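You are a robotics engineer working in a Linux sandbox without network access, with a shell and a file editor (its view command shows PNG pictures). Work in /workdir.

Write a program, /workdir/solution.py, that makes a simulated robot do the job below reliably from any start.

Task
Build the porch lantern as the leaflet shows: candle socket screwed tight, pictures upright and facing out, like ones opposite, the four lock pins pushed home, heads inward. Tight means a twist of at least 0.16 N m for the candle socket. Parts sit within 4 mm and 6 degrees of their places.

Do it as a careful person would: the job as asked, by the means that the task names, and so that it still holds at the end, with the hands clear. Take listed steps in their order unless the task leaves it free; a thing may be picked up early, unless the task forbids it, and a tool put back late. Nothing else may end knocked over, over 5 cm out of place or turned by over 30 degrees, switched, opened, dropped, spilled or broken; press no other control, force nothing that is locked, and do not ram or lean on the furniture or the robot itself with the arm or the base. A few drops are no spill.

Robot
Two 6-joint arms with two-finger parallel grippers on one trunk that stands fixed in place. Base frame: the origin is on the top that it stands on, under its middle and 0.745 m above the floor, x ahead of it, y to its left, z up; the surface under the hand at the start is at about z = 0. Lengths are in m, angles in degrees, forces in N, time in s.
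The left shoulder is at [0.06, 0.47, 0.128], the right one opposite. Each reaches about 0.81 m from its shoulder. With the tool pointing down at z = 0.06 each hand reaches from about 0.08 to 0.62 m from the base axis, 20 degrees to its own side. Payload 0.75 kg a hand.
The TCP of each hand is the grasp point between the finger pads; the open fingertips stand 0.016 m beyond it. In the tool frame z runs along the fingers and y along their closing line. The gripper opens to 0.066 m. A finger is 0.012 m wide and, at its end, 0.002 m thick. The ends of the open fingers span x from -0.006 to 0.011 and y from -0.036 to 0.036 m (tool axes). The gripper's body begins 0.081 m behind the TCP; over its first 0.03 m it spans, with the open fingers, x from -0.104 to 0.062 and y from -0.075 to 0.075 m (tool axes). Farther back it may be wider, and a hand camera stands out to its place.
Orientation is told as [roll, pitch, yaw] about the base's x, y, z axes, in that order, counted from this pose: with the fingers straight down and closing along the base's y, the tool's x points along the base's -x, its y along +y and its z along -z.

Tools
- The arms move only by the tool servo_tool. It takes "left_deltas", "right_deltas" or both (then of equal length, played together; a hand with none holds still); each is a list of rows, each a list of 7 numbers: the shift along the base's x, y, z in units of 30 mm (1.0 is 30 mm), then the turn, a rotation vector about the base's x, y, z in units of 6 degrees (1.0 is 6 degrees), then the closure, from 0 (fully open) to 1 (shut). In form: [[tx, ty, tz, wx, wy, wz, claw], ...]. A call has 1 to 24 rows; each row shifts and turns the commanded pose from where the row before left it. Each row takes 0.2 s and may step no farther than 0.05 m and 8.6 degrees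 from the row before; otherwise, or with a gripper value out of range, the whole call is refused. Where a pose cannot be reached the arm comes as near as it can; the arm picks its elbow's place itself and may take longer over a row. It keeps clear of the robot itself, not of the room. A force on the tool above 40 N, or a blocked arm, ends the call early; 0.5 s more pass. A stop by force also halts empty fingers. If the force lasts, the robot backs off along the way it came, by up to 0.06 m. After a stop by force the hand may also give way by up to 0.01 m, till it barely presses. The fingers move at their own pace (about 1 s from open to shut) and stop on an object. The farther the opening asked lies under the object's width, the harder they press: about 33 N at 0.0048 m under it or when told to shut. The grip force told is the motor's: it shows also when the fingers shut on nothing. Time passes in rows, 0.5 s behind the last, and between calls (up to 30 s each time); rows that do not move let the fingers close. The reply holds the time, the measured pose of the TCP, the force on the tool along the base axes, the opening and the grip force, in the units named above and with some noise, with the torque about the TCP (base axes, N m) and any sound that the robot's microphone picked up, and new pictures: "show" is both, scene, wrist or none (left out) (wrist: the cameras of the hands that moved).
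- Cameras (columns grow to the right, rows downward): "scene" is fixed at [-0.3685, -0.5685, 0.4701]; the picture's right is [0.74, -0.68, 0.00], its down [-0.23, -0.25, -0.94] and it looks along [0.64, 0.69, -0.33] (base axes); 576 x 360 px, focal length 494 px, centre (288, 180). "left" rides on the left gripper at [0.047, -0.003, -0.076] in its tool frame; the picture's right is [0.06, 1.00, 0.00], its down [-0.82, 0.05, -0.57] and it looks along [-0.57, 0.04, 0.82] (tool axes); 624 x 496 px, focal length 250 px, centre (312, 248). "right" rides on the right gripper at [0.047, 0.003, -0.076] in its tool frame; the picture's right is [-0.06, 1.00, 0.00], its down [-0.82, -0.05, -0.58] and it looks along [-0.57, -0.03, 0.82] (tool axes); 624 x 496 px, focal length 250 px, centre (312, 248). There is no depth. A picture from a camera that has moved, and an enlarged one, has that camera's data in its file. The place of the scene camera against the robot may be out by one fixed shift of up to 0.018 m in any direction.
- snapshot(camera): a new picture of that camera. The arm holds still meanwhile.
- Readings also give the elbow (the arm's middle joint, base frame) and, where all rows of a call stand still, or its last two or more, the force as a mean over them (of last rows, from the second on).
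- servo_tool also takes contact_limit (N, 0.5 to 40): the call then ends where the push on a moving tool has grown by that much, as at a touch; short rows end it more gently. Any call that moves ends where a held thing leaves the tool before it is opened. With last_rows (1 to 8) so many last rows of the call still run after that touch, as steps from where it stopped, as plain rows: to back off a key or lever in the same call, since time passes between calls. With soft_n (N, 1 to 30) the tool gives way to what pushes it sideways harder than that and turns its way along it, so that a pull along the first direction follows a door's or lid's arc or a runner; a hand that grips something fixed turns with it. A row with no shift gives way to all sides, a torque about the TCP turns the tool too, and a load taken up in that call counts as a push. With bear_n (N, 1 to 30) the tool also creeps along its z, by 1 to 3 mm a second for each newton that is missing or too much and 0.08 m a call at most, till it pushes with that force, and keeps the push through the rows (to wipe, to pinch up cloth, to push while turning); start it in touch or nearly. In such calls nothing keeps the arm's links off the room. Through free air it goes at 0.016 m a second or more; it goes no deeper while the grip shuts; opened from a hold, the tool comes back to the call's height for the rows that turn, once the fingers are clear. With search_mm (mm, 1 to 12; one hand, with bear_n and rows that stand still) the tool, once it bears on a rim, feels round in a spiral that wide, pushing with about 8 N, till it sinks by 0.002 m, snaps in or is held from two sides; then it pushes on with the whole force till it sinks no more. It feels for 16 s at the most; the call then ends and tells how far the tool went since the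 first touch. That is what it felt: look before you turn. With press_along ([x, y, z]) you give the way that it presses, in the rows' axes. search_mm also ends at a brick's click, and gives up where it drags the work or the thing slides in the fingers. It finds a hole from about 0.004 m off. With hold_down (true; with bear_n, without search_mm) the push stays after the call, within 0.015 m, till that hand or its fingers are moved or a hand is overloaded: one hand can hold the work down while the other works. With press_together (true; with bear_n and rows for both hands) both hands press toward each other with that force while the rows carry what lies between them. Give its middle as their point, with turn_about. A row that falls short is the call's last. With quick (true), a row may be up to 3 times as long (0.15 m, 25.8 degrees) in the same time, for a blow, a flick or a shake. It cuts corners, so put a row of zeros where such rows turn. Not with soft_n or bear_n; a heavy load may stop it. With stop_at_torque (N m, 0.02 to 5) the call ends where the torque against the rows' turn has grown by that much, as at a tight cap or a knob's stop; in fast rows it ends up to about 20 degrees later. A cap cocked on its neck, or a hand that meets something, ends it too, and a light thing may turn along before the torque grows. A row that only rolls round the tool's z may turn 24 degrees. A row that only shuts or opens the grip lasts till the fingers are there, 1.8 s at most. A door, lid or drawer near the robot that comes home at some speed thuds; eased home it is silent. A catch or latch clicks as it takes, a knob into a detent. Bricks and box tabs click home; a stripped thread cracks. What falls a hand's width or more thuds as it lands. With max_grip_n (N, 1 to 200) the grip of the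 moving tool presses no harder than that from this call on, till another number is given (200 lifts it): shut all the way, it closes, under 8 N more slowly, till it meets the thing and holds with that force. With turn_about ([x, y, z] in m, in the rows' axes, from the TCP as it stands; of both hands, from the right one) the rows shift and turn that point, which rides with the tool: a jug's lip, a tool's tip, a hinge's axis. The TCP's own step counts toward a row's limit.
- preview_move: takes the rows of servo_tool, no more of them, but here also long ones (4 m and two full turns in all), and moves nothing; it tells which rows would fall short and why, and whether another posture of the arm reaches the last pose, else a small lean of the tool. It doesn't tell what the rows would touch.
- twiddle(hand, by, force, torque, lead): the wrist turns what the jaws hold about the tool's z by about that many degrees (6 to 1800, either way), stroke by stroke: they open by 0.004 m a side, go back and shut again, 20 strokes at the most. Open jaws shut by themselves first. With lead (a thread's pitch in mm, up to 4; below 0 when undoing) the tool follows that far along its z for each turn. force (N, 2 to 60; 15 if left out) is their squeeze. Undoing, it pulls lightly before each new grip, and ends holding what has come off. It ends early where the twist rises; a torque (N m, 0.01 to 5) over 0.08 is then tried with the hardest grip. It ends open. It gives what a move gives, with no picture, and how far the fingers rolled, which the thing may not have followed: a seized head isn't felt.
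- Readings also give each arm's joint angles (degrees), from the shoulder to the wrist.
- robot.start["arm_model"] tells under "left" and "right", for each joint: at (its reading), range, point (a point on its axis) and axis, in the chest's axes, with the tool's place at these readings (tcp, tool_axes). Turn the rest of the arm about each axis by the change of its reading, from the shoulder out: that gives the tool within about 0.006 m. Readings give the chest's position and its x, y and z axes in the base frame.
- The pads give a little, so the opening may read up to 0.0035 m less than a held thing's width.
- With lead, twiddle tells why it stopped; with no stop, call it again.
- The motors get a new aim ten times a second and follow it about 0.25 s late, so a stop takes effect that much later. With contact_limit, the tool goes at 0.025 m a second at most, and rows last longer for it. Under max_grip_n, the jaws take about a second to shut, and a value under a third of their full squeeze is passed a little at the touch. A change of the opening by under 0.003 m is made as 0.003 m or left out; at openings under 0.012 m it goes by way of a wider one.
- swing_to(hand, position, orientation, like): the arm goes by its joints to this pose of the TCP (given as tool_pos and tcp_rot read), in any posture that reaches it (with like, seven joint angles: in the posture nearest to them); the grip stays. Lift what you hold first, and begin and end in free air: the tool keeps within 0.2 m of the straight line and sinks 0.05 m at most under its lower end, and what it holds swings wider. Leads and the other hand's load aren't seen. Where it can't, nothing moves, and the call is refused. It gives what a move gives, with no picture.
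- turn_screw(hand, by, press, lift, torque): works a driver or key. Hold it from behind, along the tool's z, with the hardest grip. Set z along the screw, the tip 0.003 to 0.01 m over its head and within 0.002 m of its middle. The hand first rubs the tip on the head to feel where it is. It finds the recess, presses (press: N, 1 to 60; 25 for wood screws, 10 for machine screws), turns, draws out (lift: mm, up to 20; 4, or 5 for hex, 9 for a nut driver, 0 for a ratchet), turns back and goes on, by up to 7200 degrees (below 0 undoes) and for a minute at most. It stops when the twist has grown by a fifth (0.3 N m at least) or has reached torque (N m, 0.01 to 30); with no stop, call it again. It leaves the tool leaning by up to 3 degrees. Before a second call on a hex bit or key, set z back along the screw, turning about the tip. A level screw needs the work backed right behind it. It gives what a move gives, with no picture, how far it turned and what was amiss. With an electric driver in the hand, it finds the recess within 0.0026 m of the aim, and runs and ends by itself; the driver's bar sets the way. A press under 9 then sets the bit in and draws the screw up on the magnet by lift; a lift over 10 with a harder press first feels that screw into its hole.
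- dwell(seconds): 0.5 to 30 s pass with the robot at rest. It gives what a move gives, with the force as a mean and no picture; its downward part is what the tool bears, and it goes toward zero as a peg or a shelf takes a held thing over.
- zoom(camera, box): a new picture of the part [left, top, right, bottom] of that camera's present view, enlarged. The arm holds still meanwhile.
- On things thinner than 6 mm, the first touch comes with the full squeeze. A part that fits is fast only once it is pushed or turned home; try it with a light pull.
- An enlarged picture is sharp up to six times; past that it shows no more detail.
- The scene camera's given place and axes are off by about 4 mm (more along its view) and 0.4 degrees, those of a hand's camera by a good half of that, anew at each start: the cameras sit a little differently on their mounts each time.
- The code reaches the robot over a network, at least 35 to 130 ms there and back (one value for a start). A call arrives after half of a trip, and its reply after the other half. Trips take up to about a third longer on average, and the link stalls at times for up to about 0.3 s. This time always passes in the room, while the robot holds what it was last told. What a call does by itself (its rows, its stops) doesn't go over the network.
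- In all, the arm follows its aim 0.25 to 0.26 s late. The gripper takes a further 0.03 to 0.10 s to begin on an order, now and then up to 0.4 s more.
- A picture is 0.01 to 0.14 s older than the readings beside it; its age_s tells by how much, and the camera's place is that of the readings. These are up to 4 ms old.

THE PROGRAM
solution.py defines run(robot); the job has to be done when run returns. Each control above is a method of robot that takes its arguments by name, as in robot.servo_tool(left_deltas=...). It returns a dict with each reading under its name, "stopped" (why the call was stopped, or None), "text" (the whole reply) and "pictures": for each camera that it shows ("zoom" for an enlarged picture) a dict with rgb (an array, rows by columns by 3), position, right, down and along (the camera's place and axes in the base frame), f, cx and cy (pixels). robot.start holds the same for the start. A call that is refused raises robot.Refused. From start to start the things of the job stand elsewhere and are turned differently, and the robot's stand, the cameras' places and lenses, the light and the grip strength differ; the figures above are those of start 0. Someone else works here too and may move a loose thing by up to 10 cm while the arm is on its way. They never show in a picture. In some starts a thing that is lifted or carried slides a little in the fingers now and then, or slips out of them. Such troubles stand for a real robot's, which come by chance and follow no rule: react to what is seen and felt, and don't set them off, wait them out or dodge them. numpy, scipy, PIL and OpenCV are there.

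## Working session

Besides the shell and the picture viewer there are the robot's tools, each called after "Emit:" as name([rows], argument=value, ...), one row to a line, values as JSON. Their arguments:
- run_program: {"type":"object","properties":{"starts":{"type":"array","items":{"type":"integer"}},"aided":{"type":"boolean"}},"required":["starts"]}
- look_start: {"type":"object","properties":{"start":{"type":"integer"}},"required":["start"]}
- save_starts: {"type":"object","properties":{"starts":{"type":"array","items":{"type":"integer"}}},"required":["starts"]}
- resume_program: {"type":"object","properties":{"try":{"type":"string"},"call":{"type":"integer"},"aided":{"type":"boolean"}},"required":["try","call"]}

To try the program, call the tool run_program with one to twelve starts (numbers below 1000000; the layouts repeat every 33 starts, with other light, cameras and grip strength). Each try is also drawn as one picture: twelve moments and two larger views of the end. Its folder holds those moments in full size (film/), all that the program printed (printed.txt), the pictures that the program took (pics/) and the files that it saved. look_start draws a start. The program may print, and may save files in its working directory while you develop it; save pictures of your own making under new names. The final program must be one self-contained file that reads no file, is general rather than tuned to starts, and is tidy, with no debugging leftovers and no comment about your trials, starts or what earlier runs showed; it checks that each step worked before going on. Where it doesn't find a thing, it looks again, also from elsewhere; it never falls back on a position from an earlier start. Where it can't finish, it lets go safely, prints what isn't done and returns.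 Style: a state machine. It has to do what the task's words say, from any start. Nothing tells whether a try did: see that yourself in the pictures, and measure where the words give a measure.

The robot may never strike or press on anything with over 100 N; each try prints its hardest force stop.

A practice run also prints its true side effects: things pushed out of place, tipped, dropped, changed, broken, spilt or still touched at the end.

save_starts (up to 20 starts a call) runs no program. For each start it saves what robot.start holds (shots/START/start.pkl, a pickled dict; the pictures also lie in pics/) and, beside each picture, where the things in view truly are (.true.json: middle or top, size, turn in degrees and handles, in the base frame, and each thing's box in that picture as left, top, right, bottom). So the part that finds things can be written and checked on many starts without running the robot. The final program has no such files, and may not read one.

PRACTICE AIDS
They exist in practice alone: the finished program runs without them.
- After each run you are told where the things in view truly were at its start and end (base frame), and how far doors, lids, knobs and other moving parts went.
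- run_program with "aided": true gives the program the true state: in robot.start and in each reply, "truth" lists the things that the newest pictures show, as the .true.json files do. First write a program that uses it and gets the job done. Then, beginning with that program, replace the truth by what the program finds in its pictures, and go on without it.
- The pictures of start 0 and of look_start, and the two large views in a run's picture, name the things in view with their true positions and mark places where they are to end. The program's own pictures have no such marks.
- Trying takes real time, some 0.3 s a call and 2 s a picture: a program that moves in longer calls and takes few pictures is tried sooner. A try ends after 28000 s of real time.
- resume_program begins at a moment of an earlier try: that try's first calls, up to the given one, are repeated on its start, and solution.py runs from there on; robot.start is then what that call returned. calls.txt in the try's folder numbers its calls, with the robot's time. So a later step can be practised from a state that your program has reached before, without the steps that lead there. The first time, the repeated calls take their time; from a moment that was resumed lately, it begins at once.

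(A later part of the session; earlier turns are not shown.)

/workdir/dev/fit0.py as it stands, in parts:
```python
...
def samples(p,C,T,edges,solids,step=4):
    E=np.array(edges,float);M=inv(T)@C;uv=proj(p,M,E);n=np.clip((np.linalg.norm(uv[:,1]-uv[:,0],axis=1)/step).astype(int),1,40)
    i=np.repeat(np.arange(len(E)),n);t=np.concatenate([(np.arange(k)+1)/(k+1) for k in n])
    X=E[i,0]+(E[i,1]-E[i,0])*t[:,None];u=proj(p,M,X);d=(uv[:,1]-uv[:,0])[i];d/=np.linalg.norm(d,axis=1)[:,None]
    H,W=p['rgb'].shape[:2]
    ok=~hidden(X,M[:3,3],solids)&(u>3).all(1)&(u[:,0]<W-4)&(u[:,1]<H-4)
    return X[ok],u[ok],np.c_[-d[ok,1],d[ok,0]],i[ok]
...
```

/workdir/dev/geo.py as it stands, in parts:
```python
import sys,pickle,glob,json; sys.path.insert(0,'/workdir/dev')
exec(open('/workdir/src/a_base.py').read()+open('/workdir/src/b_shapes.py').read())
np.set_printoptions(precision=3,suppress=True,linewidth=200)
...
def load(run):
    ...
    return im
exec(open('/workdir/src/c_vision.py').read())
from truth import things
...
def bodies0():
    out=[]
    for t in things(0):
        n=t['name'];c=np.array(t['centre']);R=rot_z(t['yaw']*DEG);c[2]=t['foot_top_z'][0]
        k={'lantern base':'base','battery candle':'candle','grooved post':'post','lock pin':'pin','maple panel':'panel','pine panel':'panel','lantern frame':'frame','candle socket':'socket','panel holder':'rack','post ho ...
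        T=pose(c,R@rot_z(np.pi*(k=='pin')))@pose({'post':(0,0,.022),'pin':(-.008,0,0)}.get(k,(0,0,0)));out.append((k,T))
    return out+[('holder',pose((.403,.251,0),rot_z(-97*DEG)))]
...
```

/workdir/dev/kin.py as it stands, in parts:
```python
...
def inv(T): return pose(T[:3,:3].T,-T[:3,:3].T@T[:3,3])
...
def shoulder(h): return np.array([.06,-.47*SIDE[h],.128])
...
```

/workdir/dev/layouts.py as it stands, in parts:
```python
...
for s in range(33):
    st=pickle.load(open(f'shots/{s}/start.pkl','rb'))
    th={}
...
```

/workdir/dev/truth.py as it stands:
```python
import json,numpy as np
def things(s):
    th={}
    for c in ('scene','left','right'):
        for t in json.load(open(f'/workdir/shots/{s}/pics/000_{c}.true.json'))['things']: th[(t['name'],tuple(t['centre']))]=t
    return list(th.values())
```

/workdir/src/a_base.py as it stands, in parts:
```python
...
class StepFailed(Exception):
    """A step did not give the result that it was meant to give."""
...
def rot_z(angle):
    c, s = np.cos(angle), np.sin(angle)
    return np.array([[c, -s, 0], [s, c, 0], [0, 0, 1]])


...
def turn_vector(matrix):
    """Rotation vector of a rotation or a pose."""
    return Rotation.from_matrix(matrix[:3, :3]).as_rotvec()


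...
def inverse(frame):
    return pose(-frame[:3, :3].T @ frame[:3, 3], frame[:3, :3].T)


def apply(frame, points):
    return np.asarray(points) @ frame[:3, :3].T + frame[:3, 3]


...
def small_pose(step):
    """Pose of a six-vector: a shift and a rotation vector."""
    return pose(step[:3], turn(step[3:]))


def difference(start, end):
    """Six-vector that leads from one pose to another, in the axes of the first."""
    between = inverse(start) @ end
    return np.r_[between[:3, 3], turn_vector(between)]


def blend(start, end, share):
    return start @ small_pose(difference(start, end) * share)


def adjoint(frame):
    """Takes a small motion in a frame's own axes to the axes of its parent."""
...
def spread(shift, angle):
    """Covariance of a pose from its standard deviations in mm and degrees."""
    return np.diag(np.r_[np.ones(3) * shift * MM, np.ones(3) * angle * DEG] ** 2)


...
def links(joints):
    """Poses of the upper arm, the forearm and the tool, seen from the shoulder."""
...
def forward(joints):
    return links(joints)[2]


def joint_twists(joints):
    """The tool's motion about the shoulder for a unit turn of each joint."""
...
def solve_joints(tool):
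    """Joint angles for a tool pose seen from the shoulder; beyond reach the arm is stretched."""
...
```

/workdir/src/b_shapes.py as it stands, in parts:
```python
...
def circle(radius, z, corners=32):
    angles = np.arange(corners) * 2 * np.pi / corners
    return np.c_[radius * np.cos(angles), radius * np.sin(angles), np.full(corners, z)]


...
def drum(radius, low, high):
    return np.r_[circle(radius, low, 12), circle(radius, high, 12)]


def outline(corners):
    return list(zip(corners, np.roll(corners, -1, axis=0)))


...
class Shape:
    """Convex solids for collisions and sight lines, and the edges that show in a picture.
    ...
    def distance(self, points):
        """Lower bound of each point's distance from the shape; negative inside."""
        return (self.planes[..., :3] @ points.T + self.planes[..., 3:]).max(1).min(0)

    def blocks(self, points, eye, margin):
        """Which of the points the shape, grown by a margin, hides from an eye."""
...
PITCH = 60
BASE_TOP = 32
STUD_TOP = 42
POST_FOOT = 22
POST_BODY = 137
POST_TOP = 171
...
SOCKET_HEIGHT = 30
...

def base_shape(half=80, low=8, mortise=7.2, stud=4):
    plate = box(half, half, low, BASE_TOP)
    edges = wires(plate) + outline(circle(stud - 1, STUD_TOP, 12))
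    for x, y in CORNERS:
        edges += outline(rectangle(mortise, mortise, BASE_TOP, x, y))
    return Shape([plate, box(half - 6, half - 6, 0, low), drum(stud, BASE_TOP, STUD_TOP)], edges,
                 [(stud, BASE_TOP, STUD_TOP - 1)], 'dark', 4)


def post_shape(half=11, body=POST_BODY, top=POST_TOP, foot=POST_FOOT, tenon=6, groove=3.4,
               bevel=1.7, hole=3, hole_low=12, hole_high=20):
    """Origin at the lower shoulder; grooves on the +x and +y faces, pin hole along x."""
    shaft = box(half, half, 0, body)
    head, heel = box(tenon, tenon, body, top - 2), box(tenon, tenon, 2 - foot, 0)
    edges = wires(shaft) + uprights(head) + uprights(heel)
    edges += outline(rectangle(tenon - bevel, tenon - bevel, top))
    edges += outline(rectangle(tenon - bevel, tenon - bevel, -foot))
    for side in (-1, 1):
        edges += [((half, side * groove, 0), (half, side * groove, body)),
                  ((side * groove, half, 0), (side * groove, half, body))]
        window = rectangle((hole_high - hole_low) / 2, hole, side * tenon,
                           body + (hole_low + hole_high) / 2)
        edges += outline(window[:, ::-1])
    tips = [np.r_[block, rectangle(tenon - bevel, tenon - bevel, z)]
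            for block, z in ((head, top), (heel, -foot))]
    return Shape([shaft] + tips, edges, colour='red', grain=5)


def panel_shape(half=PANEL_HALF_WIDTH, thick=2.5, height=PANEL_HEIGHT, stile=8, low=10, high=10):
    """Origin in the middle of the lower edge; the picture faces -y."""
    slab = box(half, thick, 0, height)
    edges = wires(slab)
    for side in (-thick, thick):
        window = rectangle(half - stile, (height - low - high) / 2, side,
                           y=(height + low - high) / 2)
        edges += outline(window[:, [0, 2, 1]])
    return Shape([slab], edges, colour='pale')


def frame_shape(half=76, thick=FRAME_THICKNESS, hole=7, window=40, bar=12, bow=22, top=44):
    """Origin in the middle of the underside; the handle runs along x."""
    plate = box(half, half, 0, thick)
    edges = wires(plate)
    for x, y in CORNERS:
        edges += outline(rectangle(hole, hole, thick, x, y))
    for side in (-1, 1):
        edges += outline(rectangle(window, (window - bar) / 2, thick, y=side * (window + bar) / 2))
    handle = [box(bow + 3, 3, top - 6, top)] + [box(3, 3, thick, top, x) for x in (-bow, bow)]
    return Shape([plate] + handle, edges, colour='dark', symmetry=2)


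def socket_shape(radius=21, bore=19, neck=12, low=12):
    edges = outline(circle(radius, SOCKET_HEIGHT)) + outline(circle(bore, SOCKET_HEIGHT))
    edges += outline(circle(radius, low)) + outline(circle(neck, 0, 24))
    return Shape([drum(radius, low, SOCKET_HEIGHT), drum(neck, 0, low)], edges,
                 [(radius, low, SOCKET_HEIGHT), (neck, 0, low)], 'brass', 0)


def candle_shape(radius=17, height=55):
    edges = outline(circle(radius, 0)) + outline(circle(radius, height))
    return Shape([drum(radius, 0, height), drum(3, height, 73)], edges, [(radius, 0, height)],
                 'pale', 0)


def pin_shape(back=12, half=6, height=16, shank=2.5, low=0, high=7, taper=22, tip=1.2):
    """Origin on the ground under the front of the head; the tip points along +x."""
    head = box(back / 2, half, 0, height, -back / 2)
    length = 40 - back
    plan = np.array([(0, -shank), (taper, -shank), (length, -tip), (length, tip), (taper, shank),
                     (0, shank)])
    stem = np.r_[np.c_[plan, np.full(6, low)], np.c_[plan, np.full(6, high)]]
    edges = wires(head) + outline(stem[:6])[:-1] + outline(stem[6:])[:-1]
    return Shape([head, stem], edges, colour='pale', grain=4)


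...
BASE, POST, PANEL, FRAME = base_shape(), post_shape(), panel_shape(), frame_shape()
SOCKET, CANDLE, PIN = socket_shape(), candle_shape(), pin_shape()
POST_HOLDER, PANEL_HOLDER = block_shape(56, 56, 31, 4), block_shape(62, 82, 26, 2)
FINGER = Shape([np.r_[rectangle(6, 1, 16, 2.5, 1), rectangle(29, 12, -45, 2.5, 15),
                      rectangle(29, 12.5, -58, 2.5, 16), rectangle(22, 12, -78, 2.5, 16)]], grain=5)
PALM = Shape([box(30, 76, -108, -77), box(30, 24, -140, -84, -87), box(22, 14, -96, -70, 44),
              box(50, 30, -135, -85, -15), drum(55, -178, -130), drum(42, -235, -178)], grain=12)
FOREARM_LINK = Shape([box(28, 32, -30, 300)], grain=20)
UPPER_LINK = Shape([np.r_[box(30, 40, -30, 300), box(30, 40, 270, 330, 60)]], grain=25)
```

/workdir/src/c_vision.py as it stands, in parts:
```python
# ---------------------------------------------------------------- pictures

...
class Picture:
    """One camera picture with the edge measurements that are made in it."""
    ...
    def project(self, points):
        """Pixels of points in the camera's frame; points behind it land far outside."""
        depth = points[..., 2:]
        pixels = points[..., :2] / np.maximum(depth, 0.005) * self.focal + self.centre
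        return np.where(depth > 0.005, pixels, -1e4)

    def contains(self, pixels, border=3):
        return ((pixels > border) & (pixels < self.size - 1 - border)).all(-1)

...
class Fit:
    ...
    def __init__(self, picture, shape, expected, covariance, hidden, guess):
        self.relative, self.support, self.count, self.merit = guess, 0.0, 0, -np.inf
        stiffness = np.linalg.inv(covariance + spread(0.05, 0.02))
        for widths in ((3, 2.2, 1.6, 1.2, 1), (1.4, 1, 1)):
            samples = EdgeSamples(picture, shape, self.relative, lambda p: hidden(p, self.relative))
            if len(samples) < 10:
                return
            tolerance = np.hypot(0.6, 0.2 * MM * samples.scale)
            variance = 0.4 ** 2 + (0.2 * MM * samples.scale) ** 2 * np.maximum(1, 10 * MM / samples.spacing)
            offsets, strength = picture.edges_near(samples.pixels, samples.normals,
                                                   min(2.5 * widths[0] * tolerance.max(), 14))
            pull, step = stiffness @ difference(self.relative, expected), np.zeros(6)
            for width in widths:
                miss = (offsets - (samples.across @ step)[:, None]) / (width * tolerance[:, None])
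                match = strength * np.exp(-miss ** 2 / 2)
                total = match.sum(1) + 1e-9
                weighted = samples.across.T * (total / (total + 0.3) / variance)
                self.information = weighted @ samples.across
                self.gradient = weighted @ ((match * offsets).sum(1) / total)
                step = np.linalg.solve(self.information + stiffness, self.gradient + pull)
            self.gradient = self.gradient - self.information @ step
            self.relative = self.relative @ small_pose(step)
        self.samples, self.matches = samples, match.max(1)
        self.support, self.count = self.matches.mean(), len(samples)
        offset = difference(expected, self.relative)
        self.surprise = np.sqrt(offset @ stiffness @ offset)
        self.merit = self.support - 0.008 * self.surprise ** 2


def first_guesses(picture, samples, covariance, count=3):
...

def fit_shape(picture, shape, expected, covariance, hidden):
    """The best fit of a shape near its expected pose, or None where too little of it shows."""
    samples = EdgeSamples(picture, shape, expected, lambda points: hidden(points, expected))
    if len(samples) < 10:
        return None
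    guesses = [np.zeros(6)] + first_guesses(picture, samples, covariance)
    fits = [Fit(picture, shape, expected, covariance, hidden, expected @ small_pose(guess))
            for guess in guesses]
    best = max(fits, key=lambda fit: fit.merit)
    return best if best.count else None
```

View /workdir/dev/a.png

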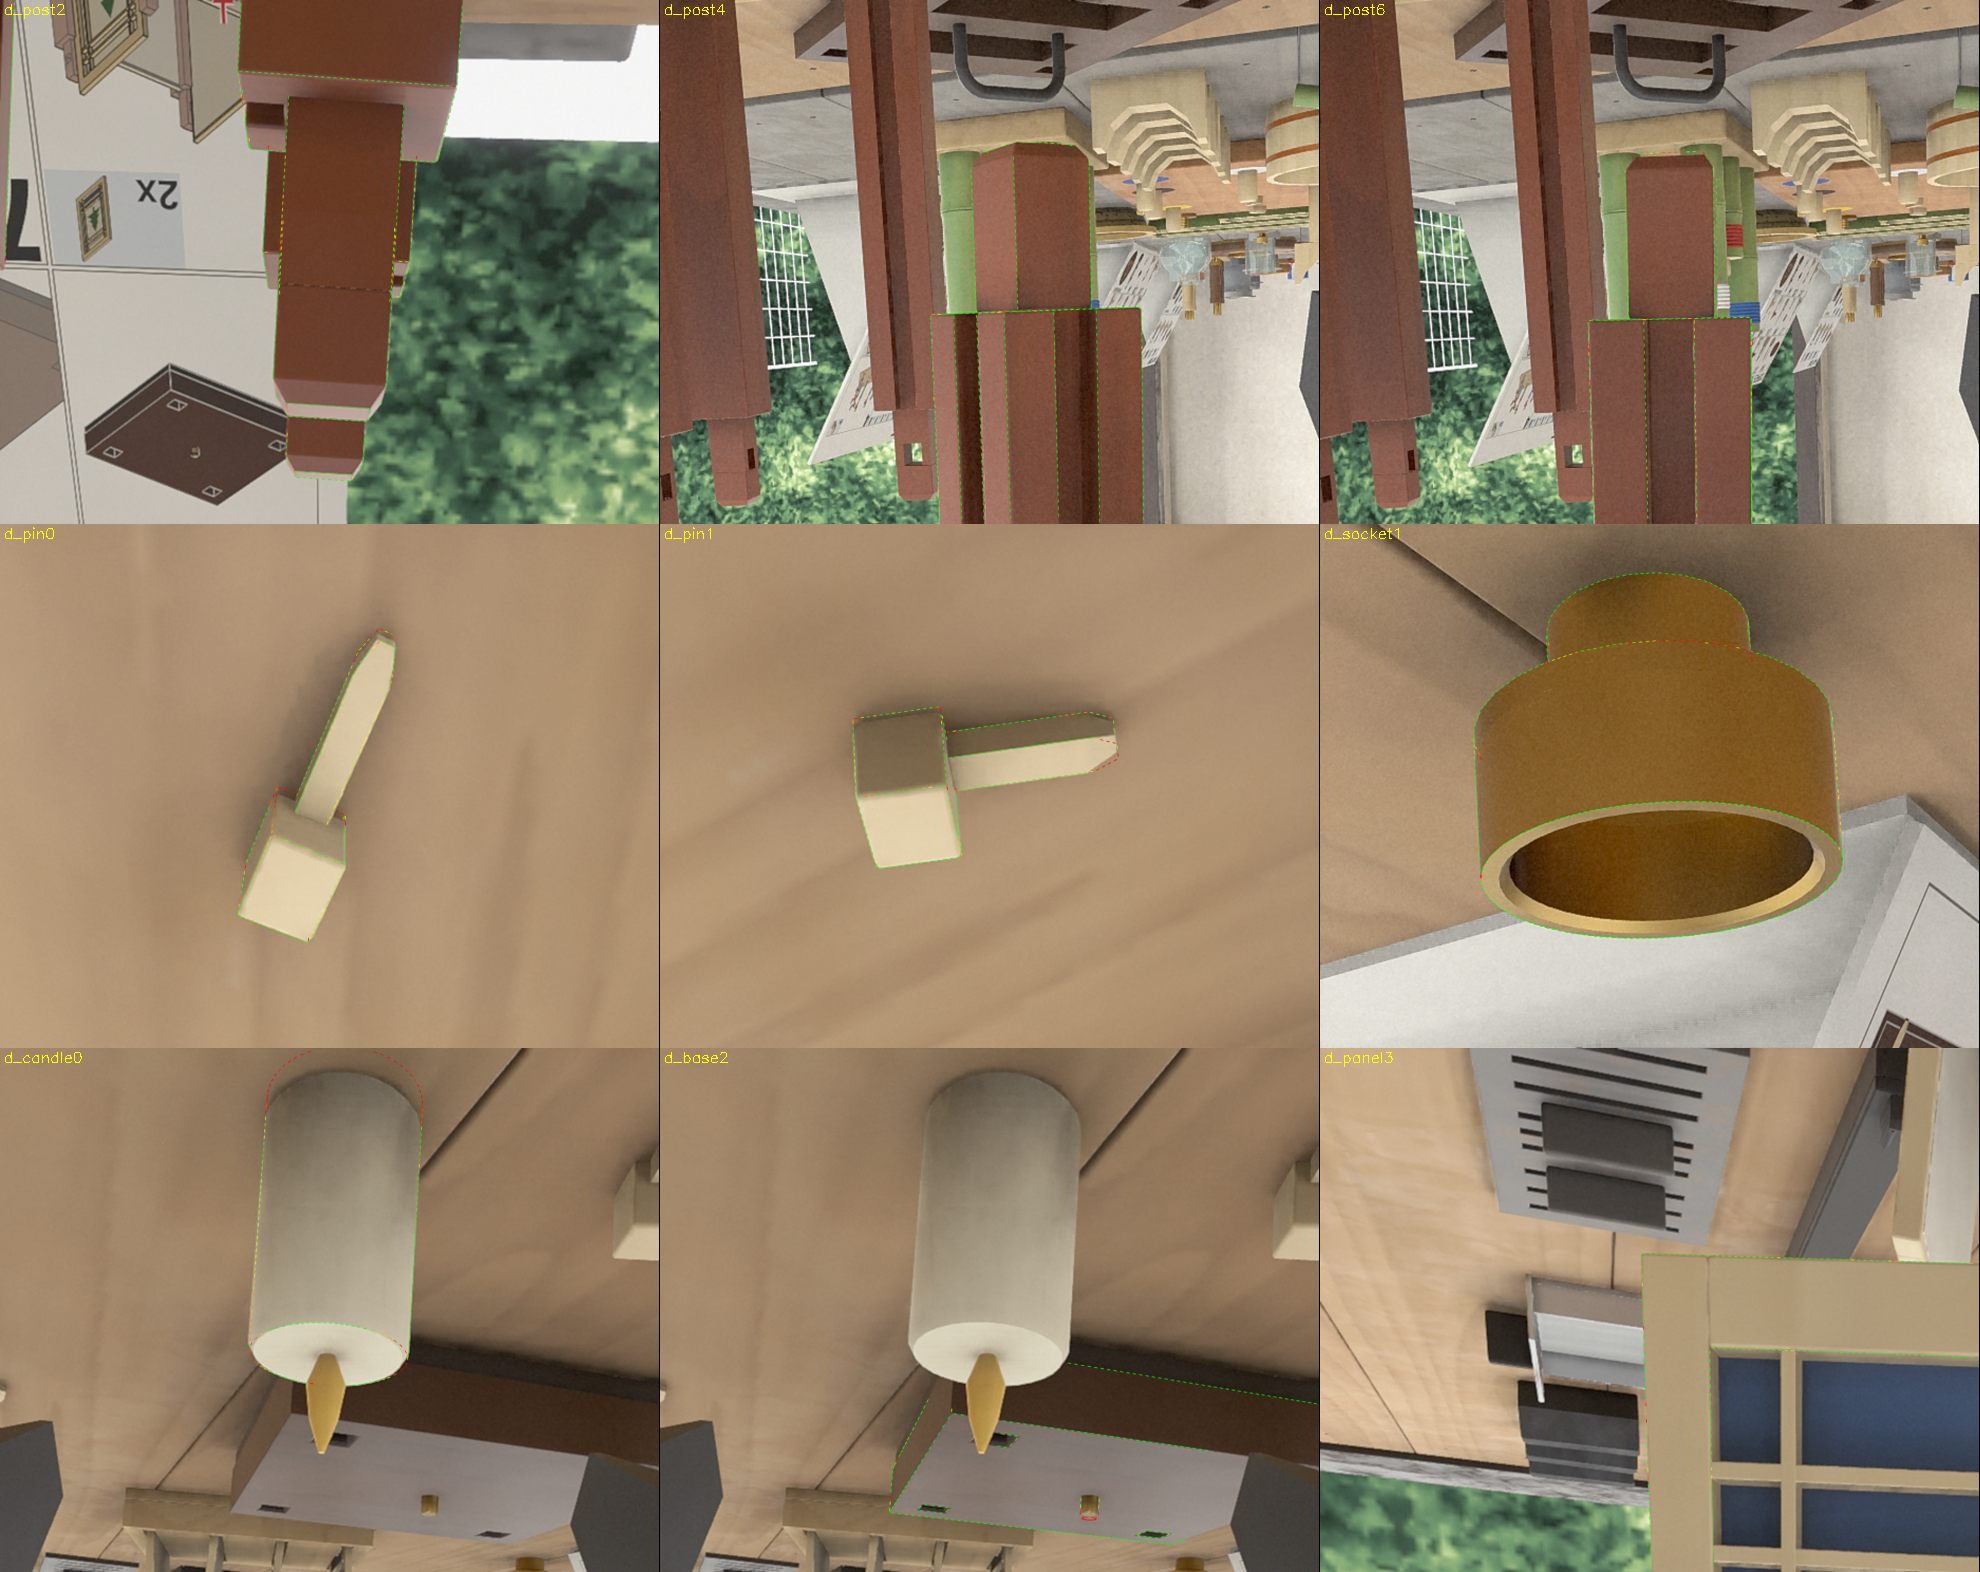

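```bash
cd /workdir; python - <<'E'
s=open('src/b_shapes.py').read()
for a,b in [('BASE_TOP = 32','BASE_TOP = 34'),('POST_BODY = 137','POST_BODY = 140'),('low=8, mortise=7.2','low=10.5, mortise=7'),('bevel=1.7, hole=3, hole_low=12, hole_high=20','bevel=1.4, hole=3, hole_low=12, hole_high=19'),
 ('stile=8, low=10, high=10','stile=9, low=10, high=10'),('hole=7, window=40','hole=6.6, window=46'),('bore=19, neck=12, low=12','bore=17.7, neck=12, low=13'),('outline(circle(bore, SOCKET_HEIGHT))','outline(circle(bore, SOCKET_HEIGHT - 1.5))'),
 ('height=55','height=50'),('back=12, half=6, height=16, shank=2.5, low=0, high=7, taper=22, tip=1.2','back=14, half=6, height=16, shank=2.5, low=0, high=6, taper=22, tip=1.1')]:
    assert a in s,a; s=s.replace(a,b)
open('src/b_shapes.py','w').write(s)
s=open('src/c_vision.py').read()
open('src/c_vision.py','w').write(s)
E
cat > src/d_world.py <<'E'
# ---------------------------------------------------------------- the estimate of the world

class Node:
    """A frame whose pose on its parent is part of the estimate."""

    def __init__(self, world, parent, local, covariance):
        self.world, self.parent, self.local = world, parent, local
        self.block = world.enrol(self)
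        self.forget(covariance)

    def pose(self):
        return self.local if self.parent is None else self.parent.pose() @ self.local

    def own_motion(self):
        return adjoint(self.pose())

    def jacobian(self):
        """The frame's motion in the base frame for a change of each estimated number."""
        result = np.zeros((6, len(self.world.covariance))) if self.parent is None \
            else self.parent.jacobian()
        result[:, self.block] += self.own_motion()
        return result

    def correct(self, step):
        self.local = self.local @ small_pose(step)

    def forget(self, covariance):
        """Drops what is known about the pose and starts anew from a covariance."""
        self.world.covariance[self.block] = self.world.covariance[:, self.block] = 0
        self.loosen(covariance)

    def loosen(self, covariance):
        self.world.covariance[self.block, self.block] += covariance

    def fade(self, keep, covariance):
        """Lets a passing error decay towards zero and a new one take its place."""
        self.local = blend(np.eye(4), self.local, keep)
        self.world.covariance[self.block] *= keep
        self.world.covariance[:, self.block] *= keep
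        self.loosen((1 - keep ** 2) * covariance)


class Linkage(Node):
    """An arm's joints; the estimated numbers are the offsets of their readings."""

    def __init__(self, world, shoulder, covariance):
        super().__init__(world, shoulder, None, covariance)
        self.readings, self.offsets = np.zeros(6), np.zeros(6)

    def pose(self):
        return self.parent.pose() @ forward(self.readings + self.offsets)

    def own_motion(self):
        return adjoint(self.parent.pose()) @ joint_twists(self.readings + self.offsets)

    def correct(self, step):
        self.offsets = self.offsets + step


class Body(Node):
    """A thing on the table, in a holder, in a hand or in the lantern."""

    def __init__(self, world, name, shape):
        super().__init__(world, None, np.eye(4), np.zeros((6, 6)))
        self.name, self.shape = name, shape
        self.known = self.fitted = False

    def put(self, parent, where, covariance):
        """Sets the body at a pose in the base frame, from now on riding on a parent."""
        self.parent, self.known = parent, True
        self.local = where if parent is None else inverse(parent.pose()) @ where
        self.forget(covariance)

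    def middle(self):
        return apply(self.pose(), self.shape.centre)


class World:
    """Kalman filter over the calibration of arms and cameras and the poses of all bodies."""

    def __init__(self):
        self.nodes, self.bodies, self.arms = [], [], []
        self.covariance = np.zeros((0, 0))

    def enrol(self, node):
        self.nodes.append(node)
        self.covariance = np.pad(self.covariance, (0, 6))
        return slice(len(self.covariance) - 6, len(self.covariance))

    def add(self, name, shape):
        self.bodies.append(Body(self, name, shape))
        return self.bodies[-1]

    def sensitivity(self, observer, body):
        """How a body moves against another frame, in its own axes, with each estimated number."""
        return adjoint(inverse(body.pose())) @ (body.jacobian() - observer.jacobian())

    def doubt(self, observer, body):
        rows = self.sensitivity(observer, body)
        return rows @ self.covariance @ rows.T

    def solids(self, skip=()):
        """Pose, shape and owner of everything that takes up room."""
        found = [(body.pose(), body.shape, body) for body in self.bodies if body.known]
        found += [(where, shape, arm) for arm in self.arms for where, shape in arm.solids()]
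        found.append((np.eye(4), TRUNK, None))
        return [solid for solid in found if solid[2] not in skip]

    def screen(self, camera, where, skip=()):
        """A test of which points, given in a camera's frame, are hidden from it at a pose."""
        own = [arm for arm in self.arms if arm.camera is camera]
        view = inverse(where)
        solids = [(view @ frame, shape, 0.5 * MM if isinstance(owner, Body) else 3 * MM)
                  for frame, shape, owner in self.solids([*skip, *own])]
        solids += [(inverse(camera.local) @ frame, FINGER, 2.5 * MM)
                   for arm in own for frame in finger_poses(arm.opening)]
        centres = np.array([apply(frame, shape.centre) for frame, shape, _ in solids])
        radii = np.array([shape.radius + margin for _, shape, margin in solids])

        def hidden(points):
            result = np.zeros(len(points), bool)
            share = np.clip(centres @ points.T / (points ** 2).sum(1), 0, 1)
            near = norm(centres[:, None] - share[..., None] * points, axis=2) < radii[:, None]
            for index in np.flatnonzero(near.any(1)):
                frame, shape, margin = solids[index]
                back, some = inverse(frame), near[index] & ~result
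                result[some] = shape.blocks(apply(back, points[some]), back[:3, 3], margin)
            return result
        return hidden

    def fit(self, picture, body, pinned=None):
        """Fits a body near its expected place; `pinned` says to how many pixels that is right."""
        camera = picture.camera.pose()
        screen = self.screen(picture.camera, camera, [body])
        expected, covariance = inverse(camera) @ body.pose(), self.doubt(picture.camera, body)
        return fit_shape(picture, body.shape, expected, covariance,
                         lambda points, relative: screen(apply(relative, points)), pinned)

    def absorb(self, camera, body, fit):
        """Corrects the whole estimate with one fit."""
        damping = np.linalg.inv(np.eye(6) + fit.information @ spread(0.12, 0.08))
        information, gradient = damping @ fit.information, damping @ fit.gradient
        total = np.zeros(len(self.covariance))
        for _ in range(4):
            rows = self.sensitivity(camera, body)
            miss = difference(inverse(camera.pose()) @ body.pose(), fit.relative)
            shared = self.covariance @ rows.T
            gain = shared @ np.linalg.inv(np.eye(6) + information @ rows @ shared)
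            step = gain @ (information @ (miss + rows @ total) + gradient) - total
            total += step
            for node in self.nodes:
                node.correct(step[node.block])
            if np.abs(step).max() < 2e-3:
                break
        self.covariance -= gain @ information @ shared.T
        self.covariance = (self.covariance + self.covariance.T) / 2

    def measure(self, picture, bodies):
        """Fits bodies in a picture, one after another; gives the fit of each that shows."""
        fits = {}
        for body in bodies:
            fit = self.fit(picture, body) if body.known else None
            if fit:
                fits[body] = fit
                if fit.good:
                    self.absorb(picture.camera, body, fit)
        return fits


E
python - <<'E'
s=open('/workdir/src/c_vision.py').read()
s=s.replace('''def fit_shape(picture, shape, expected, covariance, hidden):''','''def fit_shape(picture, shape, expected, covariance, hidden, pinned=None):''')
s=s.replace('''        return None
    guesses = [np.zeros(6)]''','''        return None
    if pinned:
        hold = samples.across.T @ samples.across / len(samples) * 4 / pinned ** 2
        covariance = np.linalg.inv(np.linalg.inv(covariance + spread(0.05, 0.02)) + hold)
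    guesses = [np.zeros(6)]''')
s=s.replace('''        self.merit = self.support - 0.008 * self.surprise ** 2
''','''        self.merit = self.support - 0.008 * self.surprise ** 2
        self.good = self.support > 0.45 + 2 / self.count and self.surprise < 6
''')
open('/workdir/src/c_vision.py','w').write(s)
s=open('/workdir/src/b_shapes.py').read()
s=s.rstrip()+'''
TRUNK = Shape([drum(50, 0, 40), drum(30, 0, 700)], grain=20)


def finger_poses(opening):
    """The two fingers in the tool's frame; one is the mirror image of the other."""
    return [pose((0, side * opening / 2, 0), np.diag([1.0, side, 1.0])) for side in (1, -1)]


'''
open('/workdir/src/b_shapes.py','w').write(s)
E
cat > src/e_arm.py <<'E'
# ---------------------------------------------------------------- the arms

WIDEST = 0.066
PLAY = np.array([0.16, 0.40, 0.37, 0.15, 0.17, 0.10]) * DEG
JOINT_OFFSETS = np.diag((np.array([1.5, 1.5, 1.5, 4, 3, 4]) * DEG) ** 2)
STRAY = spread(0.4, 0.14)


def camera_pose(data):
    left, _, right = np.linalg.svd(np.array([data['right'], data['down'], data['along']]).T)
    return pose(data['position'], left @ right)


class Arm:
    """One arm: its calibration, its readings and its moves. Joint angles are as they are read."""

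    def __init__(self, world, link, name):
        self.link, self.name = link, name
        self.side = 1 if name == 'left' else -1
        self.nominal = pose((0.06, self.side * 0.47, 0.128))
        self.shoulder = Node(world, None, self.nominal, spread(6, 0.3))
        self.linkage = Linkage(world, self.shoulder, JOINT_OFFSETS)
        self.tool = Node(world, self.linkage, np.eye(4), STRAY)
        start = link.robot.start
        self.mount = inverse(self.read_pose(start)) @ camera_pose(start['pictures'][name])
        self.camera = Node(world, self.tool, self.mount, spread(2.5, 0.25))
        self.command = inverse(self.nominal) @ self.read_pose(start)
        self.closure, self.held = 0.0, None
        self.read(start)
        world.arms.append(self)

    @property
    def joints(self):
        return self.linkage.readings

    def read_pose(self, reply):
        rotation = Rotation.from_euler('xyz', reply[self.name + '_tcp_rot'], degrees=True)
        return pose(reply[self.name + '_tool_pos'], rotation.as_matrix() @ TOOL_DOWN)

    def read(self, reply):
        self.opening = reply[self.name + '_grip_width']
        self.squeeze = reply[self.name + '_gripper_force']
        self.stand_at(self.read_pose(reply))

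    def stand_at(self, read_pose):
        self.set_joints(solve_joints(inverse(self.nominal) @ read_pose))

    def set_joints(self, joints):
        self.tool.fade(np.exp(-norm(joints - self.joints) / 0.8), STRAY)
        self.linkage.readings = joints

    def pose(self):
        return self.tool.pose()

    def pose_at(self, joints):
        return self.shoulder.local @ forward(joints + self.linkage.offsets) @ self.tool.local

    def joints_for(self, tool):
        wanted = inverse(self.shoulder.local) @ tool @ inverse(self.tool.local)
        return solve_joints(wanted) - self.linkage.offsets

    def room(self, joints):
        """How far the joints are from their nearest limit; negative beyond it."""
        cranked = joints[2] + self.linkage.offsets[2] - JOINT_LOW[2]
        return min((joints - JOINT_LOW).min(), (JOINT_HIGH - joints).min(), cranked)

    def solids(self, joints=None, opening=None):
        joints = self.joints if joints is None else joints
        upper, fore, tool = (self.shoulder.local @ link
                             for link in links(joints + self.linkage.offsets))
        tool = tool @ self.tool.local
        fingers = finger_poses(self.opening if opening is None else opening)
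        return [(tool @ finger, FINGER) for finger in fingers] + \
            [(tool, PALM), (fore, FOREARM_LINK), (upper, UPPER_LINK)]

    def row(self, aim):
        """The servo row that takes the commanded pose to an aim; shifts count in 0.1 mm."""
        shift = (aim[:3, 3] - self.command[:3, 3]).round(4)
        rotation = turn_vector(aim[:3, :3] @ self.command[:3, :3].T)
        self.command = pose(self.command[:3, 3] + shift, aim[:3, :3])
        return [float(value) for value in (*shift / 0.03, *rotation / (6 * DEG), self.closure)]

    def rows(self, aims, pace):
        """Rows through joint aims, none longer than the pace allows."""
        rows, last = [], solve_joints(self.command)
        for aim in aims:
            step = difference(forward(last), forward(aim))
            count = int(max(norm(step[:3]) / pace, norm(step[3:]) / (pace * 3),
                            np.abs(aim - last).max() / (pace * 3.5))) + 1
            rows += [self.row(forward(last + (aim - last) * (k + 1) / count)) for k in range(count)]
            last = aim
        return rows

    def follow(self, path, pace=0.03, free=True, **options):
        """Moves through joint angles, leading each joint by its friction.

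        In free air the miss at the end corrects the estimate of the commanded pose.
        """
        aims, last, lead = [], self.joints, np.zeros(6)
        for joints in path:
            moving = np.abs(joints - last) > 0.04 * DEG
            lead = np.where(moving, PLAY * np.sign(joints - last), lead)
            last = np.where(moving, joints, last)
            aims.append(joints + lead)
        rows = self.rows(aims + aims[-1:], pace)
        for first in range(0, len(rows), 24):
            reply = self.link.call('servo_tool', **{self.name + '_deltas': rows[first:first + 24]},
                                   **options)
            if reply['stopped']:
                self.anchor()
                return reply['stopped']
        if free:
            self.command = forward(aims[-1] + 0.55 * (self.joints - path[-1]) * (lead != 0))
        return None

    def anchor(self):
        """After a call that chose its own way, the commanded pose is where the tool is."""
        self.command = forward(self.joints)

    def line(self, goal, start=None, step=0.008):
        """Joint angles along a straight line of the tool."""
        start = self.pose() if start is None else start
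        offset = difference(start, goal)
        count = int(max(norm(offset[:3]) / step, norm(offset[3:]) / (6 * step))) + 1
        return [self.joints_for(start @ small_pose(offset * (k + 1) / count)) for k in range(count)]

    def glide(self, goal, step=0.008, **options):
        path = self.line(goal, step=step)
        if min(self.room(joints) for joints in path) < -3 * DEG:
            raise StepFailed(f'the {self.name} arm cannot follow a straight line there')
        return self.follow(path, **options)

    def settle(self, goal, points, tolerance, tries=6):
        """Nudges the tool until points that ride on it are level with their goals."""
        riding = apply(inverse(goal), points)
        for _ in range(tries):
            miss = apply(self.pose(), riding) - points
            if norm(miss * [1, 1, 0.5], axis=1).max() < tolerance:
                return True
            wanted = self.joints_for(goal)
            self.follow([np.where(np.abs(wanted - self.joints) > 0.05 * DEG, wanted, self.joints)])
        return False

    def set_opening(self, opening, **options):
        self.closure = float(np.clip(1 - opening / WIDEST, 0, 1))
        rows = [[0.0] * 6 + [self.closure]] * 3
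        self.link.call('servo_tool', **{self.name + '_deltas': rows}, **options)


class Link:
    """The calls to the robot; each reply brings the arms' readings up to date."""

    def __init__(self, robot, world):
        self.robot, self.world = robot, world

    def call(self, name, **arguments):
        try:
            reply = getattr(self.robot, name)(**arguments)
        except self.robot.Refused as refusal:
            raise StepFailed(f'{name} was refused: {refusal}') from refusal
        for arm in self.world.arms:
            if arm.name + '_tool_pos' in reply:
                arm.read(reply)
        return reply


E
cat > dev/col.py <<'E'
import sys,pickle,json,glob; sys.path.insert(0,'/workdir/dev')
exec(''.join(open(f).read() for f in sorted(glob.glob('/workdir/src/[a-e]_*.py'))))
from truth import things
KIND={'lantern base':BASE,'battery candle':CANDLE,'grooved post':POST,'lock pin':PIN,'maple panel':PANEL,'pine panel':PANEL,'lantern frame':FRAME,'candle socket':SOCKET,'panel holder':PANEL_HOLDER,'post holder':POST_HOLDER}
def true_pose(t):
    n=t['name'];c=np.array(t['centre']);c[2]=t['foot_top_z'][0]
    return pose(c,rot_z(t['yaw']*DEG+np.pi*(n=='lock pin')))@pose({'grooved post':(0,0,.022),'lock pin':(-.006,0,0)}.get(n,(0,0,0)))
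class R: pass
out=[]
for s in range(33):
    r=R();r.start=pickle.load(open(f'shots/{s}/start.pkl','rb'));w=World();link=Link(r,w);arms=[Arm(w,link,n) for n in('left','right')]
    for t in things(s): w.add(t['name'],KIND[t['name']]).put(None,true_pose(t),spread([.6,3 if 'panel' in t['name'] and 'holder' not in t['name'] else .6,.4],[3 if t['tilt'] else .2,.3,.5]))
    for a in arms:
        pic=Picture(r.start['pictures'][a.name],a.camera)
        order=sorted(w.bodies,key=lambda b:(b.shape is not BASE,b.shape is not FRAME,b.shape is not POST,-b.shape.radius));n=0
        for b in order:
            f=w.fit(pic,b)
            if f and f.support>.68 and f.count>(60 if n==0 else 12): w.absorb(a.camera,b,f);n+=1
        if n<3: continue
        C=a.camera.pose();D={}
        for b in w.bodies:
            f=w.fit(pic,b)
            if not f or f.support<.55: continue
            X=RANDOM.uniform(b.shape.corners.min(0),b.shape.corners.max(0),(3000,3));X=X[b.shape.distance(X)<-1.5*MM][:400]
            if b.shape is FRAME: X=X[(np.abs(X[:,:2]).max(1)>.05)]
            Y=apply(inverse(C)@b.pose(),X);u=pic.project(Y);ok=pic.contains(u)&~w.screen(a.camera,C,[b])(Y);u=u[ok].round().astype(int)
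            D.setdefault(b.name,[]).append(cv2.GaussianBlur(pic.rgb,(0,0),.8)[u[:,1],u[:,0]])
        X=RANDOM.uniform([0.05,-.33,0],[.55,.55,0],(5000,3));Y=apply(inverse(C),X);u=pic.project(Y);ok=pic.contains(u)&~w.screen(a.camera,C)(Y);u=u[ok].round().astype(int)
        D['table']=[cv2.GaussianBlur(pic.rgb,(0,0),.8)[u[:,1],u[:,0]]];out.append((s,a.name,{k:np.vstack(v) for k,v in D.items()}))
print(len(out));pickle.dump(out,open('dev/col.pkl','wb'))
E
time python dev/col.py; cat > dev/t.py <<'E'
import pickle,numpy as np,cv2
out=pickle.load(open('dev/col.pkl','rb'))
def lc(x): L=np.log(x+8.);return np.c_[L.mean(1),L[:,0]-L[:,1],L[:,1]-L[:,2]]
names=['table','lantern base','lantern frame','grooved post','candle socket','battery candle','lock pin','post holder','panel holder','maple panel'];cols=[(128,128,128),(255,0,255),(200,0,120),(0,0,255),(0,160,255),(255,255,255),(0,255,0),(0,255,255),(0,160,160),(255,160,0)]
im=np.zeros((600,1800,3),np.uint8);T=[]
for k,c in zip(names,cols):
    A=[]
    for s,h,D in out:
        t=np.median(lc(D['table']),0)
        if k=='table': T.append(t)
        if k in D and len(D[k])>10: x=lc(D[k])-t;A.append(x[np.random.choice(len(x),150 if k=='table' else 40)])
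    n=len(A);A=np.vstack(A);print(k,n,np.percentile(A,[5,50,95],axis=0).T.round(2).tolist())
    for j,(a,b) in enumerate(((1,2),(1,0),(2,0))):
        sc={0:200,1:450,2:300}
        for p in A: cv2.circle(im,(int(j*600+280+p[a]*sc[a]),int((350 if b==2 else 200)-p[b]*sc[b])),1,c,-1)
print(np.percentile(T,[0,50,100],axis=0).round(2));cv2.imwrite('dev/a.png',im)
E
python dev/t.py
```

```text
Traceback (most recent call last):
  File "/workdir/dev/col.py", line 12, in <module>
    for t in things(s): w.add(t['name'],KIND[t['name']]).put(None,true_pose(t),spread([.6,3 if 'panel' in t['name'] and 'holder' not in t['name'] else .6,.4],[3 if t['tilt'] else .2,.3,.5]))
                                        ~~~~^^^^^^^^^^^
KeyError: 'rim frame'

real	0m10.083s
user	0m9.681s
sys	0m0.386s
Traceback (most recent call last):
  File "/workdir/dev/t.py", line 2, in <module>
    out=pickle.load(open('dev/col.pkl','rb'))
                    ~~~~^^^^^^^^^^^^^^^^^^^^
FileNotFoundError: [Errno 2] No such file or directory: 'dev/col.pkl'
```

```bash
cd /workdir; python - <<'E'
import sys; sys.path.insert(0,'dev')
from truth import things
from collections import defaultdict
D=defaultdict(list)
for s in range(33):
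    for t in things(s): D[t['name']].append((s,t['centre'],t['size']))
for k,v in D.items(): print(k,len(v),{tuple(x[2]) for x in v}, v[:4] if len(v)<12 else '')
E
sed -i 's/for t in things(s): w.add/for t in [t for t in things(s) if t["name"] in KIND]: w.add/' dev/col.py; time python dev/col.py; python dev/t.py
```

```text
lantern base 33 {(0.16, 0.16, 0.042)} 
battery candle 33 {(0.034, 0.034, 0.073)} 
grooved post 132 {(0.022, 0.022, 0.193)} 
lock pin 122 {(0.04, 0.012, 0.016)} 
maple panel 66 {(0.106, 0.005, 0.139)} 
pine panel 66 {(0.106, 0.005, 0.139)} 
lantern frame 33 {(0.152, 0.152, 0.044)} 
candle socket 33 {(0.042, 0.042, 0.03)} 
panel holder 5 {(0.124, 0.164, 0.026)} [(0, [0.313, -0.216, 0.013], [0.124, 0.164, 0.026]), (3, [0.413, -0.164, 0.013], [0.124, 0.164, 0.026]), (8, [0.365, -0.211, 0.013], [0.124, 0.164, 0.026]), (21, [0.364, -0.166, 0.013], [0.124, 0.164, 0.026])]
post holder 3 {(0.112, 0.112, 0.031)} [(5, [0.34, 0.262, 0.016], [0.112, 0.112, 0.031]), (16, [0.446, 0.206, 0.016], [0.112, 0.112, 0.031]), (28, [0.431, 0.24, 0.016], [0.112, 0.112, 0.031])]
rim frame 2 {(0.258, 0.143, 0.025)} [(11, [0.44, -0.57, 0.013], [0.258, 0.143, 0.025]), (27, [0.44, -0.47, 0.013], [0.258, 0.143, 0.025])]
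56
table 56 [[-0.43, -0.0, 0.17], [-0.05, 0.0, 0.03], [-0.05, 0.0, 0.04]]
lantern base 53 [[-0.7, -0.4, -0.29], [-0.06, -0.02, 0.04], [-0.24, -0.2, -0.15]]
lantern frame 32 [[-0.98, -0.41, -0.3], [-0.07, -0.02, 0.04], [-0.24, -0.21, -0.11]]
grooved post 41 [[-1.15, -0.68, -0.23], [0.13, 0.33, 0.47], [-0.12, 0.09, 0.17]]
candle socket 22 [[-1.04, -0.29, 0.15], [-0.03, 0.03, 0.23], [0.22, 0.35, 0.89]]
battery candle 14 [[-0.05, 0.49, 0.71], [-0.21, -0.18, -0.12], [-0.18, -0.15, -0.08]]
lock pin 40 [[-0.1, 0.51, 0.6], [-0.19, -0.14, -0.08], [-0.09, -0.07, 0.01]]
post holder 6 [[-0.47, 0.03, 0.23], [-0.06, -0.04, -0.01], [0.01, 0.04, 0.08]]
panel holder 9 [[-0.51, -0.13, 0.16], [-0.07, -0.04, 0.01], [0.01, 0.05, 0.1]]
maple panel 26 [[-0.77, -0.08, 0.41], [-0.18, -0.11, -0.02], [-0.19, -0.06, 0.04]]
[[4.4  0.2  0.29]
 [4.77 0.25 0.32]
 [4.96 0.3  0.36]]
real	0m28.600s
user	0m28.136s
sys	0m0.642s
```

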